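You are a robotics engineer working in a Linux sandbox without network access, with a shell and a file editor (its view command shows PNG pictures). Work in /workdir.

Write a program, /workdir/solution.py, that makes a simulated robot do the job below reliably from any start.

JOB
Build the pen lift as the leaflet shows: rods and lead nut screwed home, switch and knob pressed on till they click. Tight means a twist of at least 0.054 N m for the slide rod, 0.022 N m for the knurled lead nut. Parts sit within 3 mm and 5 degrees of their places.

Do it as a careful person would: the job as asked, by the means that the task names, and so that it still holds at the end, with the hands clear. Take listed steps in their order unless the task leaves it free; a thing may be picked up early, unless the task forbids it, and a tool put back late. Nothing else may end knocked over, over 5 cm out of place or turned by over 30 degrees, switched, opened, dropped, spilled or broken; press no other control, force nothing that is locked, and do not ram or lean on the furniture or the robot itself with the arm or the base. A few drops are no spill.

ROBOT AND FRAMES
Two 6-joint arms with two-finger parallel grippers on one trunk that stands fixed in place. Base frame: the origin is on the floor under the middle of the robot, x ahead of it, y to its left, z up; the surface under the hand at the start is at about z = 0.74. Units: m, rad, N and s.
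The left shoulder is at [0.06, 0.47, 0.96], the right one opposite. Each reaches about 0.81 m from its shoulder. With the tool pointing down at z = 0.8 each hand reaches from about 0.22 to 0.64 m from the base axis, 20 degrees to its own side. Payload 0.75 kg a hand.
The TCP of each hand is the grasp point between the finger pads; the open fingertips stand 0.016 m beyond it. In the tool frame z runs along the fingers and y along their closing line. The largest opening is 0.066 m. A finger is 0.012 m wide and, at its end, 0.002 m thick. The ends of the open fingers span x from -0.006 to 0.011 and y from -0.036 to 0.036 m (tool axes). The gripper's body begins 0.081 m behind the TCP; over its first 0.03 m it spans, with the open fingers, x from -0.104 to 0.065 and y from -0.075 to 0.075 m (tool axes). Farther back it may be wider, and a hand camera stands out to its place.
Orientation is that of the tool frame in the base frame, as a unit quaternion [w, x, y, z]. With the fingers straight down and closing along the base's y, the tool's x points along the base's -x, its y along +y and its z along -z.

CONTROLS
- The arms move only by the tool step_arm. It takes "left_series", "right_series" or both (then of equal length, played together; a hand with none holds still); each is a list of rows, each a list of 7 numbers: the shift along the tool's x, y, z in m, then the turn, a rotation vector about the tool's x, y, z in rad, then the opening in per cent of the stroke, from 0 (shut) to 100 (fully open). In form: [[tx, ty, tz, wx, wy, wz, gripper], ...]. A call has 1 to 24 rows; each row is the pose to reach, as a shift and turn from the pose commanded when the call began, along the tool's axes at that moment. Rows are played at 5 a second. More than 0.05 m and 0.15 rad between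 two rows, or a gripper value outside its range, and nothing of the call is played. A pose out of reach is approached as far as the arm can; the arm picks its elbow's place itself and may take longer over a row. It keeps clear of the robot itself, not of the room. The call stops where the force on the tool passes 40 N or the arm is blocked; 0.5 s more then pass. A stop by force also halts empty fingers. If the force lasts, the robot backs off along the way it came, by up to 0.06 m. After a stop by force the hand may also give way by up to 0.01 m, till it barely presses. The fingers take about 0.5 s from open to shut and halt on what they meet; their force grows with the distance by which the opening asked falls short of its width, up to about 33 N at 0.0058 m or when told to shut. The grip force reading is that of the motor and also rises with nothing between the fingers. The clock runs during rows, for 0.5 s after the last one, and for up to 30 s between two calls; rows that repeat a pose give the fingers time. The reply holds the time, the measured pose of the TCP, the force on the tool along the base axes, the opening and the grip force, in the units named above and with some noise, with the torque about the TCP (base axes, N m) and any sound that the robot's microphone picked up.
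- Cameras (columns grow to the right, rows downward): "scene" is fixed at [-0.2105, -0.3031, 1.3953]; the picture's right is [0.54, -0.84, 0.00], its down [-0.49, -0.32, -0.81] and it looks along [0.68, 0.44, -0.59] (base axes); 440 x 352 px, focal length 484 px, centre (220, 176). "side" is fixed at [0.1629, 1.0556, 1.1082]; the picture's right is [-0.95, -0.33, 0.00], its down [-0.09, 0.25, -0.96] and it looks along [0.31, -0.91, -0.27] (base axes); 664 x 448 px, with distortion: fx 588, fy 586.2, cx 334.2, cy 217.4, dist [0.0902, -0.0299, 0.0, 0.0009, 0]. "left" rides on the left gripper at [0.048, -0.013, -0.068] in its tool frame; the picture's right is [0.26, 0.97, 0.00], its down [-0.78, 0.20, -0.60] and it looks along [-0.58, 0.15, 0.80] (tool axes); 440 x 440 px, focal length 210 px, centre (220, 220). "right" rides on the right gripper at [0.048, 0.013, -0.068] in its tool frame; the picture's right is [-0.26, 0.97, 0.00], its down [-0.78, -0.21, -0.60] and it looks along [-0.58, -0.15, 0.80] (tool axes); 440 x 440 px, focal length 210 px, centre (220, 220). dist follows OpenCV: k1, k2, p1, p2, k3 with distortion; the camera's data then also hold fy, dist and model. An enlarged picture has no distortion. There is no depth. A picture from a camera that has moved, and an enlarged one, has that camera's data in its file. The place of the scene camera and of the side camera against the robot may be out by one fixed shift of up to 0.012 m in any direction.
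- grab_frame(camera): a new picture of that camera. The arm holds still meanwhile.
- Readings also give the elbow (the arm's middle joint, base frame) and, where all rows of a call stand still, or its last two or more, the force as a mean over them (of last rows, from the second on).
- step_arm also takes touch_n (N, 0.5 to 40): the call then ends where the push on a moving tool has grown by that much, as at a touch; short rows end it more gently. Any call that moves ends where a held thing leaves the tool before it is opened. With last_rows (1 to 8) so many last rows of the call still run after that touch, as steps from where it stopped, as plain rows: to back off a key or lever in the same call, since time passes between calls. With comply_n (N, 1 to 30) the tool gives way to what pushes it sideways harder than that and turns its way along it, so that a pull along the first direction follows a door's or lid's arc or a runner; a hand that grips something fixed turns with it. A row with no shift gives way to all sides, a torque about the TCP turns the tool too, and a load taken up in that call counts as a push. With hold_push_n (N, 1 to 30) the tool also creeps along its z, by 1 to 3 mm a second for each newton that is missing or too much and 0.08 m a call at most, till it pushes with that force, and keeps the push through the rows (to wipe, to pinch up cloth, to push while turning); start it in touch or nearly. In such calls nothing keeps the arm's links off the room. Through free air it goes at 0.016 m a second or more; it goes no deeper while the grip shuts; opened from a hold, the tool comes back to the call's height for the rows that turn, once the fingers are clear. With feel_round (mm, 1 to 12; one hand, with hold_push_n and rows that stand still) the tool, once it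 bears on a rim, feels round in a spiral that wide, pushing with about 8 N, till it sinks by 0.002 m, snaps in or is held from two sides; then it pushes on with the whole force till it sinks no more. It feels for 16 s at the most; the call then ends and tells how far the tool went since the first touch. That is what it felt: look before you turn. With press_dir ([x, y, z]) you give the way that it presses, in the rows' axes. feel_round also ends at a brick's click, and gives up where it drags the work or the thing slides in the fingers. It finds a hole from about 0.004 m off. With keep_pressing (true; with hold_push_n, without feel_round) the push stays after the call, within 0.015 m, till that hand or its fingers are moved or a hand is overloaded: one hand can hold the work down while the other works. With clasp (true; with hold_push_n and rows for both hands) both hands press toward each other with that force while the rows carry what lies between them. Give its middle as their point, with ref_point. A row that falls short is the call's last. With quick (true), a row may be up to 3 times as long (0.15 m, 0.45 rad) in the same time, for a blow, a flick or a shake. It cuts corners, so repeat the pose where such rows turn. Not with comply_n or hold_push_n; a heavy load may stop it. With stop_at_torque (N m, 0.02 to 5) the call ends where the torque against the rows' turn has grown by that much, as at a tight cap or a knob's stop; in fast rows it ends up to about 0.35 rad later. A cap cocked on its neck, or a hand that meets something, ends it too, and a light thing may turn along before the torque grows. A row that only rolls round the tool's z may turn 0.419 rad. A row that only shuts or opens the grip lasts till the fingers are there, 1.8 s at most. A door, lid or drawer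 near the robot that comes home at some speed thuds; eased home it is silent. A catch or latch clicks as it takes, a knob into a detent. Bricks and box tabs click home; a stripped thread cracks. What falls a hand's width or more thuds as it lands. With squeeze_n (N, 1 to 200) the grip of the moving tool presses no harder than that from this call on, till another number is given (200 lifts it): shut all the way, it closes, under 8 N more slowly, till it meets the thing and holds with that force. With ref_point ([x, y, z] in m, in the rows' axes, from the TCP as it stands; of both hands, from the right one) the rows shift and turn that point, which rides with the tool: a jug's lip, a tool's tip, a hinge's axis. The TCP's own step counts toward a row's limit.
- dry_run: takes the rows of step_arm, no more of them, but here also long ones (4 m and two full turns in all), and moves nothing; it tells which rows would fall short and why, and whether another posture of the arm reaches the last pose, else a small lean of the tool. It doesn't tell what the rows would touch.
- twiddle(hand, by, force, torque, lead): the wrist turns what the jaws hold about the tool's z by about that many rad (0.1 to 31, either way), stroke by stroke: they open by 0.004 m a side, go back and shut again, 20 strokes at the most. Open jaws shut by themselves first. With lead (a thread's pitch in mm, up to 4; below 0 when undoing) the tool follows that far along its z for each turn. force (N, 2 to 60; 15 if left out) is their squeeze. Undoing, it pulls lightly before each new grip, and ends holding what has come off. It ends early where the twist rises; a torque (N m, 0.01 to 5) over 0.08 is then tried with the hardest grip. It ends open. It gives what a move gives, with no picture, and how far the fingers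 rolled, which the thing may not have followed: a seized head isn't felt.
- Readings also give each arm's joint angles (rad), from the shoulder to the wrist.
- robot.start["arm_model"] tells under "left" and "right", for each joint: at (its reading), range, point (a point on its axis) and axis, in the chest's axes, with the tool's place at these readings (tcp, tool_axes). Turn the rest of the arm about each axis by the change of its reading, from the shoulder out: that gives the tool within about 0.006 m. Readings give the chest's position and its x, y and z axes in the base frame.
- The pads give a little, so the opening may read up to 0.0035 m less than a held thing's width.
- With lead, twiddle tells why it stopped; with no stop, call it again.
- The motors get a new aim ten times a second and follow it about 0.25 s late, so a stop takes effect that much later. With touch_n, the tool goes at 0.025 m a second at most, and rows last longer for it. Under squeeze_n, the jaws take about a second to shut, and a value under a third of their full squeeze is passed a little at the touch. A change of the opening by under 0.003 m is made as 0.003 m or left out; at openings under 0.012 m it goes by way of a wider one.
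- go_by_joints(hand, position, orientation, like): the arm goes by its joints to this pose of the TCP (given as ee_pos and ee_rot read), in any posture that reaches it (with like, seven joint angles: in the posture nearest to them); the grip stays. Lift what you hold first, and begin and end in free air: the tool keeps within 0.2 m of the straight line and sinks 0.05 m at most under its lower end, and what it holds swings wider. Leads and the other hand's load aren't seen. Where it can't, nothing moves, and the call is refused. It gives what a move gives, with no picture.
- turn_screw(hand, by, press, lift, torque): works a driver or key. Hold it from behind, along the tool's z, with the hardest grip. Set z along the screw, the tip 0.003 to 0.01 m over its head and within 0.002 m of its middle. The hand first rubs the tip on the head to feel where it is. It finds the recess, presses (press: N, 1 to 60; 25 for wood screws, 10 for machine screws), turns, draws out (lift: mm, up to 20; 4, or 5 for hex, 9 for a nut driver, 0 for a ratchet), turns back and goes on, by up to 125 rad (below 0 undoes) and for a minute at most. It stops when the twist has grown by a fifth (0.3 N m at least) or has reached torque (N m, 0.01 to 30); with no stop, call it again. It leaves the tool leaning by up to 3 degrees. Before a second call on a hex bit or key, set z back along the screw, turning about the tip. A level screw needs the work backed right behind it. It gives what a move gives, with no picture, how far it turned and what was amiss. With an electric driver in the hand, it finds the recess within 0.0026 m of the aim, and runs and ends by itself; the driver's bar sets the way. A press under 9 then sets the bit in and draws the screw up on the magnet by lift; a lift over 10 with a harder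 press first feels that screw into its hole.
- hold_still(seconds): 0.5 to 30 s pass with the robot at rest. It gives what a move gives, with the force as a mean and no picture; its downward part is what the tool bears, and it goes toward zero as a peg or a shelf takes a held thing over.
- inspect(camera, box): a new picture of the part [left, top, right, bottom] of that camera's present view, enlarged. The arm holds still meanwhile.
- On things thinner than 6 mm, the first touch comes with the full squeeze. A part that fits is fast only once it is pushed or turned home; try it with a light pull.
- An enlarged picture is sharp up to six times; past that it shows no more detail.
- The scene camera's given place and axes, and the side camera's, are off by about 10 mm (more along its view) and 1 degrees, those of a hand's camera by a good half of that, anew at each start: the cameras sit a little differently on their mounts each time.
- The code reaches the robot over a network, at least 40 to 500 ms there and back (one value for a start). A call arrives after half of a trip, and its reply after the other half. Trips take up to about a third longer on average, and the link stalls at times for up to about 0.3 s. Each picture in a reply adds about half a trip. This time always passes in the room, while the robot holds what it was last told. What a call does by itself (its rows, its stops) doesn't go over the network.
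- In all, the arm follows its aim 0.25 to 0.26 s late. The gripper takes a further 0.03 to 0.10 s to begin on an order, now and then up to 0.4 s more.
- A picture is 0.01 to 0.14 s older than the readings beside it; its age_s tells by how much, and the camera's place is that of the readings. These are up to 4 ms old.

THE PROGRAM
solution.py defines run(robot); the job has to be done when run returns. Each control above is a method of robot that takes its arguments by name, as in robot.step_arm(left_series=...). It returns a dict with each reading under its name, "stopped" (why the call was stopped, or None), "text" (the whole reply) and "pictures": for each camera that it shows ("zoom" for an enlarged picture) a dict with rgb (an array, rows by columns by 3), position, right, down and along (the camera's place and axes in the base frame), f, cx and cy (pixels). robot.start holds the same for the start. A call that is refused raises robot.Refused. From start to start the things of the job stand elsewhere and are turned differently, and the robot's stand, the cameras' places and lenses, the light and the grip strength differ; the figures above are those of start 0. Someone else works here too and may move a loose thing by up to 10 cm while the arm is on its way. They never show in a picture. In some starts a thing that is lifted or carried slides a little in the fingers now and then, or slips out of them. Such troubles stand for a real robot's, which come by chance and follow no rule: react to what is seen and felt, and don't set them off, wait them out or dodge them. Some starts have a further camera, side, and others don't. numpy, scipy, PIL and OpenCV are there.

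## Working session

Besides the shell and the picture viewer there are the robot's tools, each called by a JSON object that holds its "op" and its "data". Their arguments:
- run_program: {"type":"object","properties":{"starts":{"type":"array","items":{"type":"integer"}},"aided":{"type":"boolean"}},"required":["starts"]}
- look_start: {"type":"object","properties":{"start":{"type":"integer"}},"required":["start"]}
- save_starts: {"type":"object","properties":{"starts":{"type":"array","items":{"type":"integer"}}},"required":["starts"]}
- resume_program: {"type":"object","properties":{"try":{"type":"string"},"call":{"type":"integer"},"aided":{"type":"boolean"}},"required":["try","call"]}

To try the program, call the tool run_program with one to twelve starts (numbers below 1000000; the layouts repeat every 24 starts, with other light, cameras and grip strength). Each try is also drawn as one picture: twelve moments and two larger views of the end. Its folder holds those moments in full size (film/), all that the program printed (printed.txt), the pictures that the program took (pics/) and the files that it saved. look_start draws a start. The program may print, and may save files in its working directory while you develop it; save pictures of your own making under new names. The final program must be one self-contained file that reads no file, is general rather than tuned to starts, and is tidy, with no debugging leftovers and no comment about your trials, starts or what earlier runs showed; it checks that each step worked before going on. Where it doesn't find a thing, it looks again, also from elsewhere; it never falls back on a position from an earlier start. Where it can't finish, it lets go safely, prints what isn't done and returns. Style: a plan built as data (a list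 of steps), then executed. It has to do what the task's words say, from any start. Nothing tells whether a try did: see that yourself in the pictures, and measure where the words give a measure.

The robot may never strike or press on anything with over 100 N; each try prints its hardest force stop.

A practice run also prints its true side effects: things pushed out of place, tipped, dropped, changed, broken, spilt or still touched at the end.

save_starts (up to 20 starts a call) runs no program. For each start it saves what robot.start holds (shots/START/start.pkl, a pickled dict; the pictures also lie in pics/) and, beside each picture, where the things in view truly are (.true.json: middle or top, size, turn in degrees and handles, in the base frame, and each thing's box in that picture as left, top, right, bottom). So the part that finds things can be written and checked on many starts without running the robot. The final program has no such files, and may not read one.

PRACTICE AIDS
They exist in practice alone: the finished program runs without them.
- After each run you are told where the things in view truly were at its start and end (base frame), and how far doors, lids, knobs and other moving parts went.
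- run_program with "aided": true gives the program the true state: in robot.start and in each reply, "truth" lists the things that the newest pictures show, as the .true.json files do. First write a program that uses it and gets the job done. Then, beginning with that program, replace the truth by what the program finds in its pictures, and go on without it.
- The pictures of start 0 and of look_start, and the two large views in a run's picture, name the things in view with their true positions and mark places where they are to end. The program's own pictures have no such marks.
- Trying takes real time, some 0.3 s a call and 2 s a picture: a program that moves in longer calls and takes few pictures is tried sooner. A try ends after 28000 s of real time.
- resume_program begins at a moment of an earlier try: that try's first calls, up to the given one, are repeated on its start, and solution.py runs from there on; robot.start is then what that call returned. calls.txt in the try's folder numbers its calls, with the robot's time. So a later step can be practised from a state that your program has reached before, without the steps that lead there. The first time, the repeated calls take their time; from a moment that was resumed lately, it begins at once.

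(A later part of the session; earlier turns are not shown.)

{"op": "run_program", "data": {"starts": [212,213,214,215,216,217,218,219,220,221,222,223]}}

```text
start 212: the program ran to its end; ended at 1995 s after 910 calls; force stops 0; side effects: none; picture: runs/048_start212/film.png
truly, at the start (base frame, m): pen lift base middle [0.478, 0.245, 0.755], turned -93.0 degrees; lead screw motor middle [0.525, 0.558, 0.826], turned 77.0 degrees; pen carriage middle [0.41, 0.599, 0.756], turned -99.0 degrees; stop sleeve middle [0.49, 0.51, 0.766], turned 104.0 degrees; linear bearing middle [0.578, -0.062, 0.754], turned -180.0 degrees; rubber bumper middle [0.593, 0.064, 0.745], turned 47.0 degrees; stop sleeve middle [0.458, 0.475, 0.766], turned -90.0 degrees; linear bearing middle [0.527, -0.207, 0.754], turned 71.0 degrees; rubber bumper middle [0.47, 0.0, 0.754], turned -90.0 degrees; top bridge middle [0.404, 0.073, 0.759], turned -144.0 degrees; red-sealed bearing middle [0.47, -0.056, 0.758], turned -90.0 degrees; plotter pen middle [0.462, 0.388, 0.803], turned -90.0 degrees; copper pen weight middle [0.587, 0.186, 0.747], turned -13.0 degrees; slide rod middle [0.526, 0.455, 0.81], turned -90.0 degrees; slide rod middle [0.526, 0.39, 0.81], turned -90.0 degrees; knurled lead nut middle [0.59, 0.121, 0.748], turned 28.0 degrees
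truly, at the end (base frame, m): pen lift base middle [0.475, 0.245, 0.755], turned -94.0 degrees; lead screw motor middle [0.486, 0.244, 0.831], turned -94.0 degrees; pen carriage middle [0.465, 0.246, 0.814], turned -94.0 degrees; stop sleeve middle [0.482, 0.193, 0.787], turned -22.0 degrees; linear bearing middle [0.489, 0.296, 0.823], turned 143.0 degrees; rubber bumper middle [0.489, 0.296, 0.842], turned 64.0 degrees; stop sleeve middle [0.488, 0.296, 0.787], turned 121.0 degrees; linear bearing middle [0.482, 0.192, 0.823], turned 31.0 degrees; rubber bumper middle [0.482, 0.193, 0.842], turned -39.0 degrees; top bridge middle [0.486, 0.244, 0.881], turned -94.0 degrees; red-sealed bearing middle [0.486, 0.244, 0.886], turned -97.0 degrees; plotter pen middle [0.443, 0.247, 0.812], turned 175.0 degrees; copper pen weight middle [0.442, 0.247, 0.833], turned 19.0 degrees; slide rod middle [0.482, 0.193, 0.824], turned 109.0 degrees; slide rod middle [0.489, 0.296, 0.824], turned 109.0 degrees; knurled lead nut middle [0.486, 0.244, 0.828], turned 53.0 degrees
Trying again: the switch is not where it was.
Step 13: the weight is in place.

start 213: the program ran to its end; ended at 2469 s after 1256 calls; force stops 6, the hardest at 40 N; side effects: none; picture: runs/048_start213/film.png
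truly, at the start (base frame, m): pen lift base middle [0.47, 0.018, 0.755], turned -80.0 degrees; lead screw motor middle [0.586, 0.03, 0.817], turned 19.0 degrees; pen carriage middle [0.359, 0.243, 0.759], turned -92.0 degrees; stop sleeve middle [0.703, 0.298, 0.757], turned -103.0 degrees; linear bearing middle [0.593, 0.143, 0.754], turned 103.0 degrees; rubber bumper middle [0.603, -0.119, 0.745], turned -29.0 degrees; stop sleeve middle [0.431, 0.273, 0.766], turned -92.0 degrees; linear bearing middle [0.7, -0.273, 0.754], turned -163.0 degrees; rubber bumper middle [0.47, -0.2, 0.754], turned -90.0 degrees; top bridge middle [0.42, -0.37, 0.752], turned -85.0 degrees; red-sealed bearing middle [0.47, -0.256, 0.758], turned -90.0 degrees; plotter pen middle [0.431, 0.186, 0.803], turned -92.0 degrees; copper pen weight middle [0.585, -0.228, 0.747], turned -108.0 degrees; slide rod middle [0.498, 0.251, 0.81], turned -92.0 degrees; slide rod middle [0.495, 0.186, 0.81], turned -92.0 degrees; knurled lead nut middle [0.614, -0.376, 0.748], turned 129.0 degrees
truly, at the end (base frame, m): pen lift base middle [0.354, 0.051, 0.755], turned -79.0 degrees; lead screw motor middle [0.364, 0.053, 0.831], turned -80.0 degrees; pen carriage middle [0.344, 0.05, 0.814], turned -79.0 degrees; stop sleeve middle [0.374, 0.003, 0.787], turned -88.0 degrees; linear bearing middle [0.374, 0.002, 0.823], turned 154.0 degrees; rubber bumper middle [0.354, 0.104, 0.842], turned 85.0 degrees; stop sleeve middle [0.354, 0.104, 0.787], turned -116.0 degrees; linear bearing middle [0.354, 0.104, 0.823], turned -143.0 degrees; rubber bumper middle [0.374, 0.002, 0.842], turned -145.0 degrees; top bridge middle [0.364, 0.053, 0.881], turned -79.0 degrees; red-sealed bearing middle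 [0.364, 0.053, 0.886], turned 172.0 degrees; plotter pen middle [0.322, 0.046, 0.812], turned -172.0 degrees; copper pen weight middle [0.322, 0.046, 0.833], turned -170.0 degrees; slide rod middle [0.374, 0.002, 0.824], turned 76.0 degrees; slide rod middle [0.354, 0.104, 0.824], turned 94.0 degrees; knurled lead nut middle [0.364, 0.053, 0.828], turned 1.0 degrees
Trying again: the left arm was stopped: stopped in row 3 (left hand): the force on the tool passed its limit a
Trying again: the left arm was stopped: stopped in row 4 (left hand): the force on the tool passed its limit a
Trying again: the left arm was stopped: stopped in row 4 (left hand): the force on the tool passed its limit a
Trying again: the left arm was stopped: stopped in row 5 (left hand): the force on the tool passed its limit a
Trying again: the left arm was stopped: stopped in row 4 (left hand): the force on the tool passed its limit a
Trying again: the left arm was stopped: stopped in row 3 (left hand): the force on the tool passed its limit a
Trying again: the left hand is held up by something.
Trying again: the left arm was stopped: stopped in row 11 (left hand): the held thing left the tool; the comma
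Trying again: the slide rod is not between the fingers.
Trying again: the slide rod is not in its place.
Trying again: the slide rod is the other way round.
Trying again: the slide rod is the other way round.
Trying again: the slide rod is the other way round.
Step 13: the weight is in place.

start 214: the program ran to its end; ended at 1923 s after 1015 calls; force stops 0; side effects: none; picture: runs/048_start214/film.png
truly, at the start (base frame, m): pen lift base middle [0.428, 0.173, 0.755], turned -84.0 degrees; lead screw motor middle [0.527, 0.573, 0.817], turned -85.0 degrees; pen carriage middle [0.331, 0.384, 0.759], turned -92.0 degrees; stop sleeve middle [0.366, 0.618, 0.757], turned 50.0 degrees; linear bearing middle [0.297, -0.025, 0.763], turned -25.0 degrees; rubber bumper middle [0.412, 0.052, 0.751], turned -174.0 degrees; stop sleeve middle [0.402, 0.414, 0.766], turned -92.0 degrees; linear bearing middle [0.377, 0.007, 0.763], turned 158.0 degrees; rubber bumper middle [0.419, -0.044, 0.754], turned -93.0 degrees; top bridge middle [0.331, -0.162, 0.756], turned 58.0 degrees; red-sealed bearing middle [0.416, -0.1, 0.758], turned -93.0 degrees; plotter pen middle [0.403, 0.327, 0.803], turned -92.0 degrees; copper pen weight middle [0.418, -0.214, 0.747], turned -104.0 degrees; slide rod middle [0.47, 0.391, 0.81], turned -92.0 degrees; slide rod middle [0.467, 0.326, 0.81], turned -92.0 degrees; knurled lead nut middle [0.477, -0.185, 0.753], turned 96.0 degrees
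truly, at the end (base frame, m): pen lift base middle [0.427, 0.173, 0.755], turned -83.0 degrees; lead screw motor middle [0.438, 0.174, 0.831], turned -83.0 degrees; pen carriage middle [0.417, 0.172, 0.814], turned -83.0 degrees; stop sleeve middle [0.443, 0.123, 0.787], turned -68.0 degrees; linear bearing middle [0.444, 0.123, 0.823], turned 42.0 degrees; rubber bumper middle [0.431, 0.226, 0.842], turned -160.0 degrees; stop sleeve middle [0.431, 0.226, 0.787], turned 106.0 degrees; linear bearing middle [0.431, 0.226, 0.823], turned -28.0 degrees; rubber bumper middle [0.444, 0.123, 0.842], turned -34.0 degrees; top bridge middle [0.438, 0.174, 0.881], turned 97.0 degrees; red-sealed bearing middle [0.437, 0.174, 0.886], turned 20.0 degrees; plotter pen middle [0.396, 0.17, 0.812], turned -173.0 degrees; copper pen weight middle [0.395, 0.17, 0.833], turned -24.0 degrees; slide rod middle [0.444, 0.123, 0.824], turned 95.0 degrees; slide rod middle [0.431, 0.226, 0.824], turned 95.0 degrees; knurled lead nut middle [0.438, 0.174, 0.828], turned -163.0 degrees
Trying again: the left hand is held up by something.
Trying again: the right arm was stopped: stopped in row 9 (right hand): the held thing left the tool; the comm
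Trying again: the knob is the other way round.
Trying again: the knob is the other way round.
Step 13: the weight is in place.

start 215: the program ran to its end; ended at 1622 s after 856 calls; force stops 0; side effects: none; picture: runs/048_start215/film.png
truly, at the start (base frame, m): pen lift base middle [0.461, 0.27, 0.755], turned -100.0 degrees; lead screw motor middle [0.598, 0.627, 0.817], turned -80.0 degrees; pen carriage middle [0.351, 0.524, 0.759], turned 90.0 degrees; stop sleeve middle [0.524, 0.419, 0.766], turned -31.0 degrees; linear bearing middle [0.487, -0.108, 0.754], turned -18.0 degrees; rubber bumper middle [0.591, 0.418, 0.745], turned 114.0 degrees; stop sleeve middle [0.437, 0.538, 0.766], turned -89.0 degrees; linear bearing middle [0.505, 0.109, 0.763], turned -35.0 degrees; rubber bumper middle [0.47, 0.05, 0.754], turned -90.0 degrees; top bridge middle [0.38, -0.137, 0.751], turned 100.0 degrees; red-sealed bearing middle [0.47, -0.006, 0.758], turned -90.0 degrees; plotter pen middle [0.442, 0.451, 0.803], turned -89.0 degrees; copper pen weight middle [0.548, 0.125, 0.756], turned 122.0 degrees; slide rod middle [0.505, 0.519, 0.81], turned -89.0 degrees; slide rod middle [0.506, 0.454, 0.81], turned -89.0 degrees; knurled lead nut middle [0.269, 0.232, 0.748], turned 163.0 degrees
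truly, at the end (base frame, m): pen lift base middle [0.459, 0.271, 0.755], turned -100.0 degrees; lead screw motor middle [0.469, 0.269, 0.831], turned -101.0 degrees; pen carriage middle [0.449, 0.274, 0.814], turned -100.0 degrees; stop sleeve middle [0.46, 0.218, 0.787], turned -137.0 degrees; linear bearing middle [0.478, 0.321, 0.823], turned 73.0 degrees; rubber bumper middle [0.46, 0.219, 0.842], turned 137.0 degrees; stop sleeve middle [0.478, 0.321, 0.787], turned -62.0 degrees; linear bearing middle [0.46, 0.218, 0.823], turned -156.0 degrees; rubber bumper middle [0.478, 0.321, 0.842], turned 76.0 degrees; top bridge middle [0.469, 0.269, 0.881], turned 80.0 degrees; red-sealed bearing middle [0.469, 0.27, 0.886], turned -82.0 degrees; plotter pen middle [0.427, 0.278, 0.812], turned -9.0 degrees; copper pen weight middle [0.427, 0.278, 0.833], turned 117.0 degrees; slide rod middle [0.478, 0.321, 0.824], turned 126.0 degrees; slide rod middle [0.46, 0.218, 0.824], turned 117.0 degrees; knurled lead nut middle [0.469, 0.269, 0.828], turned -84.0 degrees
Step 13: the weight is in place.

start 216: the program ran to its end; ended at 1803 s after 907 calls; force stops 0; side effects: none; picture: runs/048_start216/film.png
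truly, at the start (base frame, m): pen lift base middle [0.507, 0.233, 0.755], turned -102.0 degrees; lead screw motor middle [0.67, 0.546, 0.817], turned -27.0 degrees; pen carriage middle [0.373, 0.44, 0.759], turned -90.0 degrees; stop sleeve middle [0.504, 0.496, 0.766], turned -147.0 degrees; linear bearing middle [0.298, -0.144, 0.754], turned -13.0 degrees; rubber bumper middle [0.47, 0.058, 0.754], turned -90.0 degrees; stop sleeve middle [0.443, 0.473, 0.766], turned -90.0 degrees; linear bearing middle [0.409, -0.076, 0.763], turned 63.0 degrees; rubber bumper middle [0.47, 0.0, 0.754], turned -90.0 degrees; top bridge middle [0.406, 0.055, 0.763], turned -153.0 degrees; red-sealed bearing middle [0.47, -0.056, 0.758], turned -90.0 degrees; plotter pen middle [0.447, 0.386, 0.803], turned -90.0 degrees; copper pen weight middle [0.609, 0.165, 0.747], turned -172.0 degrees; slide rod middle [0.511, 0.453, 0.81], turned -90.0 degrees; slide rod middle [0.511, 0.388, 0.81], turned -90.0 degrees; knurled lead nut middle [0.272, -0.073, 0.748], turned 53.0 degrees
truly, at the end (base frame, m): pen lift base middle [0.503, 0.233, 0.755], turned -102.0 degrees; lead screw motor middle [0.513, 0.231, 0.831], turned -102.0 degrees; pen carriage middle [0.492, 0.236, 0.814], turned -102.0 degrees; stop sleeve middle [0.502, 0.181, 0.787], turned 85.0 degrees; linear bearing middle [0.523, 0.283, 0.823], turned 45.0 degrees; rubber bumper middle [0.523, 0.283, 0.842], turned -49.0 degrees; stop sleeve middle [0.523, 0.283, 0.787], turned -89.0 degrees; linear bearing middle [0.502, 0.181, 0.823], turned 142.0 degrees; rubber bumper middle [0.502, 0.18, 0.842], turned -58.0 degrees; top bridge middle [0.513, 0.231, 0.881], turned -102.0 degrees; red-sealed bearing middle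 [0.513, 0.231, 0.886], turned 10.0 degrees; plotter pen middle [0.472, 0.239, 0.812], turned 168.0 degrees; copper pen weight middle [0.471, 0.239, 0.833], turned -35.0 degrees; slide rod middle [0.502, 0.18, 0.824], turned 101.0 degrees; slide rod middle [0.523, 0.282, 0.824], turned 123.0 degrees; knurled lead nut middle [0.513, 0.231, 0.828], turned 116.0 degrees
Trying again: the lead nut is the other way round.
Trying again: the lead nut is the other way round.
Trying again: the lead nut is the other way round.
Trying again: the switch is not where it was.
Step 13: the weight is in place.

start 217: the program ran to its end; ended at 2140 s after 909 calls; force stops 0; side effects: none; picture: runs/048_start217/film.png
truly, at the start (base frame, m): pen lift base middle [0.424, 0.192, 0.755], turned -86.0 degrees; lead screw motor middle [0.658, 0.515, 0.817], turned 16.0 degrees; pen carriage middle [0.327, 0.399, 0.759], turned -92.0 degrees; stop sleeve middle [0.527, 0.448, 0.757], turned -16.0 degrees; linear bearing middle [0.451, 0.07, 0.754], turned 110.0 degrees; rubber bumper middle [0.557, 0.237, 0.745], turned -101.0 degrees; stop sleeve middle [0.398, 0.43, 0.766], turned -92.0 degrees; linear bearing middle [0.328, -0.16, 0.763], turned -135.0 degrees; rubber bumper middle [0.42, -0.05, 0.754], turned -90.0 degrees; top bridge middle [0.388, -0.227, 0.746], turned -174.0 degrees; red-sealed bearing middle [0.42, -0.106, 0.758], turned -90.0 degrees; plotter pen middle [0.399, 0.342, 0.803], turned -92.0 degrees; copper pen weight middle [0.57, -0.116, 0.747], turned 139.0 degrees; slide rod middle [0.466, 0.407, 0.81], turned -92.0 degrees; slide rod middle [0.463, 0.342, 0.81], turned -92.0 degrees; knurled lead nut middle [0.31, -0.05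, 0.757], turned -76.0 degrees
truly, at the end (base frame, m): pen lift base middle [0.423, 0.192, 0.755], turned -87.0 degrees; lead screw motor middle [0.434, 0.193, 0.831], turned -87.0 degrees; pen carriage middle [0.413, 0.192, 0.814], turned -87.0 degrees; stop sleeve middle [0.436, 0.141, 0.787], turned -151.0 degrees; linear bearing middle [0.436, 0.141, 0.823], turned -120.0 degrees; rubber bumper middle [0.436, 0.141, 0.842], turned 178.0 degrees; stop sleeve middle [0.431, 0.245, 0.787], turned -6.0 degrees; linear bearing middle [0.43, 0.245, 0.823], turned -77.0 degrees; rubber bumper middle [0.43, 0.245, 0.842], turned -32.0 degrees; top bridge middle [0.433, 0.193, 0.881], turned -87.0 degrees; red-sealed bearing middle [0.433, 0.193, 0.886], turned 150.0 degrees; plotter pen middle [0.391, 0.191, 0.812], turned -178.0 degrees; copper pen weight middle [0.391, 0.19, 0.833], turned 54.0 degrees; slide rod middle [0.436, 0.141, 0.824], turned 91.0 degrees; slide rod middle [0.43, 0.245, 0.824], turned 114.0 degrees; knurled lead nut middle [0.434, 0.193, 0.828], turned -58.0 degrees
Trying again: the left hand is held up by something.
Step 13: the weight is in place.

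start 218: the program ran to its end; ended at 2258 s after 942 calls; force stops 0; side effects: none; picture: runs/048_start218/film.png
truly, at the start (base frame, m): pen lift base middle [0.529, 0.044, 0.755], turned -92.0 degrees; lead screw motor middle [0.463, 0.475, 0.817], turned 111.0 degrees; pen carriage middle [0.428, 0.281, 0.759], turned -95.0 degrees; stop sleeve middle [0.57, 0.312, 0.766], turned -82.0 degrees; linear bearing middle [0.32, -0.024, 0.754], turned -57.0 degrees; rubber bumper middle [0.59, -0.136, 0.754], turned 101.0 degrees; stop sleeve middle [0.501, 0.307, 0.766], turned -95.0 degrees; linear bearing middle [0.698, -0.215, 0.754], turned 129.0 degrees; rubber bumper middle [0.52, -0.15, 0.754], turned -90.0 degrees; top bridge middle [0.631, 0.04, 0.746], turned -90.0 degrees; red-sealed bearing middle [0.52, -0.206, 0.758], turned -90.0 degrees; plotter pen middle [0.498, 0.22, 0.803], turned -95.0 degrees; copper pen weight middle [0.393, -0.137, 0.756], turned -6.0 degrees; slide rod middle [0.567, 0.281, 0.81], turned -95.0 degrees; slide rod middle [0.562, 0.217, 0.81], turned -95.0 degrees; knurled lead nut middle [0.534, -0.345, 0.748], turned 151.0 degrees
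truly, at the end (base frame, m): pen lift base middle [0.412, 0.098, 0.755], turned -90.0 degrees; lead screw motor middle [0.423, 0.098, 0.831], turned -90.0 degrees; pen carriage middle [0.402, 0.098, 0.814], turned -90.0 degrees; stop sleeve middle [0.422, 0.151, 0.787], turned 163.0 degrees; linear bearing middle [0.423, 0.046, 0.823], turned -135.0 degrees; rubber bumper middle [0.422, 0.15, 0.842], turned -163.0 degrees; stop sleeve middle [0.423, 0.047, 0.787], turned 56.0 degrees; linear bearing middle [0.422, 0.15, 0.823], turned 80.0 degrees; rubber bumper middle [0.422, 0.047, 0.842], turned 173.0 degrees; top bridge middle [0.423, 0.098, 0.881], turned -90.0 degrees; red-sealed bearing middle [0.423, 0.098, 0.886], turned 56.0 degrees; plotter pen middle [0.38, 0.098, 0.812], turned 176.0 degrees; copper pen weight middle [0.38, 0.097, 0.833], turned 42.0 degrees; slide rod middle [0.422, 0.15, 0.824], turned 79.0 degrees; slide rod middle [0.423, 0.046, 0.824], turned -95.0 degrees; knurled lead nut middle [0.423, 0.098, 0.828], turned 100.0 degrees
Step 13: the weight is in place.

start 219: the program ran to its end; ended at 1843 s after 956 calls; force stops 0; side effects: none; picture: runs/048_start219/film.png
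truly, at the start (base frame, m): pen lift base middle [0.472, 0.175, 0.755], turned -123.0 degrees; lead screw motor middle [0.375, 0.579, 0.817], turned 88.0 degrees; pen carriage middle [0.379, 0.468, 0.759], turned -87.0 degrees; stop sleeve middle [0.365, 0.371, 0.766], turned 63.0 degrees; linear bearing middle [0.331, -0.256, 0.754], turned 1.0 degrees; rubber bumper middle [0.646, -0.144, 0.745], turned 26.0 degrees; stop sleeve middle [0.461, 0.421, 0.766], turned -90.0 degrees; linear bearing middle [0.302, 0.085, 0.754], turned 153.0 degrees; rubber bumper middle [0.47, -0.05, 0.754], turned -90.0 degrees; top bridge middle [0.377, -0.08, 0.763], turned 92.0 degrees; red-sealed bearing middle [0.47, -0.106, 0.758], turned -90.0 degrees; plotter pen middle [0.465, 0.334, 0.803], turned -90.0 degrees; copper pen weight middle [0.548, 0.03, 0.756], turned -21.0 degrees; slide rod middle [0.529, 0.401, 0.81], turned -90.0 degrees; slide rod middle [0.529, 0.336, 0.81], turned -90.0 degrees; knurled lead nut middle [0.539, -0.251, 0.748], turned 86.0 degrees
truly, at the end (base frame, m): pen lift base middle [0.472, 0.176, 0.755], turned -122.0 degrees; lead screw motor middle [0.48, 0.17, 0.831], turned -123.0 degrees; pen carriage middle [0.463, 0.181, 0.814], turned -122.0 degrees; stop sleeve middle [0.508, 0.214, 0.787], turned -135.0 degrees; linear bearing middle [0.508, 0.214, 0.823], turned 48.0 degrees; rubber bumper middle [0.508, 0.214, 0.842], turned 145.0 degrees; stop sleeve middle [0.452, 0.127, 0.787], turned 135.0 degrees; linear bearing middle [0.452, 0.126, 0.823], turned -178.0 degrees; rubber bumper middle [0.452, 0.127, 0.842], turned -63.0 degrees; top bridge middle [0.48, 0.17, 0.881], turned -122.0 degrees; red-sealed bearing middle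 [0.48, 0.17, 0.886], turned 148.0 degrees; plotter pen middle [0.445, 0.192, 0.812], turned -33.0 degrees; copper pen weight middle [0.445, 0.191, 0.833], turned -29.0 degrees; slide rod middle [0.508, 0.214, 0.824], turned 103.0 degrees; slide rod middle [0.452, 0.126, 0.824], turned 102.0 degrees; knurled lead nut middle [0.48, 0.17, 0.828], turned 116.0 degrees
Trying again: the right arm was stopped: stopped in row 6 (right hand): the held thing left the tool; the comm
Step 13: the weight is in place.

start 220: the program ran to its end; ended at 1868 s after 921 calls; force stops 0; side effects: none; picture: runs/048_start220/film.png
truly, at the start (base frame, m): pen lift base middle [0.512, 0.207, 0.755], turned -88.0 degrees; lead screw motor middle [0.465, 0.615, 0.817], turned -58.0 degrees; pen carriage middle [0.37, 0.434, 0.759], turned -92.0 degrees; stop sleeve middle [0.602, 0.421, 0.757], turned 72.0 degrees; linear bearing middle [0.301, -0.168, 0.754], turned -131.0 degrees; rubber bumper middle [0.604, -0.002, 0.745], turned -7.0 degrees; stop sleeve middle [0.441, 0.465, 0.766], turned -92.0 degrees; linear bearing middle [0.306, 0.154, 0.754], turned -172.0 degrees; rubber bumper middle [0.47, 0.0, 0.754], turned -90.0 degrees; top bridge middle [0.405, 0.07, 0.76], turned -90.0 degrees; red-sealed bearing middle [0.47, -0.056, 0.758], turned -90.0 degrees; plotter pen middle [0.443, 0.378, 0.803], turned -92.0 degrees; copper pen weight middle [0.342, -0.081, 0.756], turned -7.0 degrees; slide rod middle [0.509, 0.443, 0.81], turned -92.0 degrees; slide rod middle [0.507, 0.378, 0.81], turned -92.0 degrees; knurled lead nut middle [0.621, -0.151, 0.748], turned 65.0 degrees
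truly, at the end (base frame, m): pen lift base middle [0.512, 0.208, 0.755], turned -88.0 degrees; lead screw motor middle [0.523, 0.208, 0.831], turned -88.0 degrees; pen carriage middle [0.502, 0.208, 0.814], turned -88.0 degrees; stop sleeve middle [0.524, 0.156, 0.787], turned 85.0 degrees; linear bearing middle [0.521, 0.26, 0.823], turned -76.0 degrees; rubber bumper middle [0.52, 0.26, 0.842], turned 101.0 degrees; stop sleeve middle [0.52, 0.26, 0.787], turned 124.0 degrees; linear bearing middle [0.524, 0.156, 0.823], turned 88.0 degrees; rubber bumper middle [0.524, 0.156, 0.842], turned -54.0 degrees; top bridge middle [0.523, 0.208, 0.881], turned 92.0 degrees; red-sealed bearing middle [0.523, 0.208, 0.886], turned 79.0 degrees; plotter pen middle [0.481, 0.207, 0.812], turned -180.0 degrees; copper pen weight middle [0.48, 0.208, 0.833], turned 50.0 degrees; slide rod middle [0.524, 0.156, 0.824], turned 99.0 degrees; slide rod middle [0.521, 0.26, 0.824], turned 112.0 degrees; knurled lead nut middle [0.523, 0.208, 0.828], turned -121.0 degrees
Trying again: the slide rod does not go in.
Step 13: the weight is in place.

start 221: the program ran to its end; ended at 2152 s after 1085 calls; force stops 0; side effects: none; picture: runs/048_start221/film.png
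truly, at the start (base frame, m): pen lift base middle [0.465, 0.105, 0.755], turned -95.0 degrees; lead screw motor middle [0.548, 0.148, 0.761], turned 95.0 degrees; pen carriage middle [0.379, 0.435, 0.759], turned 104.0 degrees; stop sleeve middle [0.629, 0.292, 0.757], turned 89.0 degrees; linear bearing middle [0.298, 0.12, 0.754], turned 76.0 degrees; rubber bumper middle [0.553, -0.166, 0.751], turned 157.0 degrees; stop sleeve middle [0.458, 0.375, 0.766], turned -90.0 degrees; linear bearing middle [0.48, -0.292, 0.754], turned 129.0 degrees; rubber bumper middle [0.462, -0.109, 0.754], turned -94.0 degrees; top bridge middle [0.43, -0.079, 0.764], turned 136.0 degrees; red-sealed bearing middle [0.458, -0.165, 0.758], turned -95.0 degrees; plotter pen middle [0.462, 0.288, 0.803], turned -90.0 degrees; copper pen weight middle [0.362, -0.241, 0.752], turned -3.0 degrees; slide rod middle [0.526, 0.355, 0.81], turned -90.0 degrees; slide rod middle [0.526, 0.29, 0.81], turned -90.0 degrees; knurled lead nut middle [0.559, 0.105, 0.748], turned -171.0 degrees
truly, at the end (base frame, m): pen lift base middle [0.454, 0.12, 0.755], turned -95.0 degrees; lead screw motor middle [0.465, 0.119, 0.831], turned -95.0 degrees; pen carriage middle [0.444, 0.121, 0.814], turned -95.0 degrees; stop sleeve middle [0.46, 0.067, 0.787], turned 99.0 degrees; linear bearing middle [0.46, 0.067, 0.823], turned -40.0 degrees; rubber bumper middle [0.468, 0.171, 0.842], turned -105.0 degrees; stop sleeve middle [0.468, 0.171, 0.787], turned 35.0 degrees; linear bearing middle [0.469, 0.171, 0.823], turned 126.0 degrees; rubber bumper middle [0.46, 0.067, 0.842], turned -144.0 degrees; top bridge middle [0.464, 0.119, 0.881], turned 85.0 degrees; red-sealed bearing middle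 [0.465, 0.119, 0.886], turned -38.0 degrees; plotter pen middle [0.422, 0.123, 0.812], turned 175.0 degrees; copper pen weight middle [0.421, 0.123, 0.833], turned -161.0 degrees; slide rod middle [0.46, 0.067, 0.824], turned 86.0 degrees; slide rod middle [0.469, 0.171, 0.824], turned 109.0 degrees; knurled lead nut middle [0.465, 0.119, 0.828], turned -101.0 degrees
Trying again: the stop sleeve is not where it was.
Step 13: the weight is in place.

start 222: the program ran to its end; ended at 1927 s after 987 calls; force stops 0; side effects: none; picture: runs/048_start222/film.png
truly, at the start (base frame, m): pen lift base middle [0.444, 0.182, 0.755], turned -92.0 degrees; lead screw motor middle [0.536, 0.533, 0.817], turned 151.0 degrees; pen carriage middle [0.302, 0.412, 0.759], turned -99.0 degrees; stop sleeve middle [0.62, 0.439, 0.757], turned -146.0 degrees; linear bearing middle [0.581, -0.152, 0.754], turned 133.0 degrees; rubber bumper middle [0.418, 0.065, 0.745], turned 99.0 degrees; stop sleeve middle [0.377, 0.433, 0.766], turned -99.0 degrees; linear bearing middle [0.499, 0.056, 0.754], turned -163.0 degrees; rubber bumper middle [0.42, -0.05, 0.754], turned -90.0 degrees; top bridge middle [0.404, -0.028, 0.764], turned 151.0 degrees; red-sealed bearing middle [0.42, -0.106, 0.758], turned -90.0 degrees; plotter pen middle [0.367, 0.346, 0.803], turned -99.0 degrees; copper pen weight middle [0.347, -0.26, 0.747], turned 163.0 degrees; slide rod middle [0.441, 0.402, 0.81], turned -99.0 degrees; slide rod middle [0.431, 0.338, 0.81], turned -99.0 degrees; knurled lead nut middle [0.299, -0.134, 0.757], turned -165.0 degrees
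truly, at the end (base frame, m): pen lift base middle [0.443, 0.182, 0.755], turned -92.0 degrees; lead screw motor middle [0.453, 0.181, 0.831], turned -92.0 degrees; pen carriage middle [0.432, 0.182, 0.814], turned -92.0 degrees; stop sleeve middle [0.451, 0.13, 0.787], turned -125.0 degrees; linear bearing middle [0.454, 0.234, 0.823], turned -12.0 degrees; rubber bumper middle [0.452, 0.129, 0.842], turned 14.0 degrees; stop sleeve middle [0.454, 0.234, 0.787], turned -143.0 degrees; linear bearing middle [0.452, 0.13, 0.823], turned -106.0 degrees; rubber bumper middle [0.454, 0.234, 0.842], turned -55.0 degrees; top bridge middle [0.453, 0.182, 0.881], turned 88.0 degrees; red-sealed bearing middle [0.454, 0.181, 0.886], turned 144.0 degrees; plotter pen middle [0.411, 0.183, 0.812], turned 165.0 degrees; copper pen weight middle [0.411, 0.182, 0.833], turned 104.0 degrees; slide rod middle [0.455, 0.234, 0.824], turned 101.0 degrees; slide rod middle [0.452, 0.13, 0.824], turned 101.0 degrees; knurled lead nut middle [0.453, 0.181, 0.828], turned -77.0 degrees
Trying again: the left arm was stopped: stopped in row 6 (left hand): the held thing left the tool; the comman
Step 13: the weight is in place.

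start 223: the program ran to its end; ended at 2137 s after 944 calls; force stops 0; side effects: none; picture: runs/048_start223/film.png
truly, at the start (base frame, m): pen lift base middle [0.49, 0.182, 0.755], turned -83.0 degrees; lead screw motor middle [0.604, 0.54, 0.817], turned -116.0 degrees; pen carriage middle [0.362, 0.418, 0.759], turned 73.0 degrees; stop sleeve middle [0.596, 0.231, 0.757], turned -43.0 degrees; linear bearing middle [0.558, -0.062, 0.763], turned -101.0 degrees; rubber bumper middle [0.59, 0.026, 0.745], turned 101.0 degrees; stop sleeve middle [0.437, 0.427, 0.766], turned -91.0 degrees; linear bearing middle [0.599, 0.09, 0.754], turned 109.0 degrees; rubber bumper middle [0.47, -0.05, 0.754], turned -90.0 degrees; top bridge middle [0.386, 0.011, 0.762], turned 113.0 degrees; red-sealed bearing middle [0.47, -0.106, 0.758], turned -90.0 degrees; plotter pen middle [0.44, 0.34, 0.803], turned -91.0 degrees; copper pen weight middle [0.659, -0.169, 0.747], turned -77.0 degrees; slide rod middle [0.505, 0.406, 0.81], turned -91.0 degrees; slide rod middle [0.504, 0.341, 0.81], turned -91.0 degrees; knurled lead nut middle [0.618, -0.12, 0.748], turned -111.0 degrees
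truly, at the end (base frame, m): pen lift base middle [0.489, 0.182, 0.755], turned -83.0 degrees; lead screw motor middle [0.5, 0.183, 0.831], turned -83.0 degrees; pen carriage middle [0.479, 0.181, 0.814], turned -84.0 degrees; stop sleeve middle [0.505, 0.131, 0.787], turned 13.0 degrees; linear bearing middle [0.493, 0.235, 0.823], turned 145.0 degrees; rubber bumper middle [0.505, 0.132, 0.842], turned 106.0 degrees; stop sleeve middle [0.493, 0.234, 0.787], turned 30.0 degrees; linear bearing middle [0.505, 0.131, 0.823], turned 175.0 degrees; rubber bumper middle [0.493, 0.235, 0.842], turned -36.0 degrees; top bridge middle [0.499, 0.183, 0.881], turned -83.0 degrees; red-sealed bearing middle [0.5, 0.183, 0.886], turned 41.0 degrees; plotter pen middle [0.457, 0.178, 0.812], turned -174.0 degrees; copper pen weight middle [0.457, 0.179, 0.833], turned -156.0 degrees; slide rod middle [0.493, 0.235, 0.824], turned 120.0 degrees; slide rod middle [0.505, 0.131, 0.824], turned 97.0 degrees; knurled lead nut middle [0.5, 0.183, 0.828], turned 130.0 degrees
Trying again: the left hand is held up by something.
Step 13: the weight is in place.
```

```bash
cd /workdir && ls && cat tools/lg.sh && cat tools/final.sh && wc -l src/*.py
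```

```text
exp
pics
runs
shots
solution.py
src
start0
tools
view
#!/bin/bash
# lg.sh RUN lo hi [grep]
awk -v a=$2 -v b=$3 '$1>=a && $1<=b' /workdir/runs/$1*/log.txt | sed 's/  */ /g; s/\[ /[/g; s/ \]/]/g; s/Traceback (most recent call last)://; s/| line [0-9]*, in//g; s/<run_path>.//; s/ [0-9]*s / /; s/-0\.\([] ]\)/0\1/g; s/\([0-9]\)\.\([] ]\)/\1\2/g' | grep -E "${4:-.}" | cut -c1-${W:-190}
#!/bin/bash
cd /workdir; cat src/*.py | grep -v '#D$' > solution.py; python3 tools/lint.py
   149 src/a_kin.py
   363 src/b_fit.py
    77 src/c_hand.py
   235 src/d_arm.py
   161 src/e_parts.py
   117 src/f_survey.py
   183 src/g_bench.py
    39 src/h_plan.py
   320 src/i_grasp.py
   363 src/j_find.py
   197 src/k_look.py
   547 src/m_build.py
  2751 total
```

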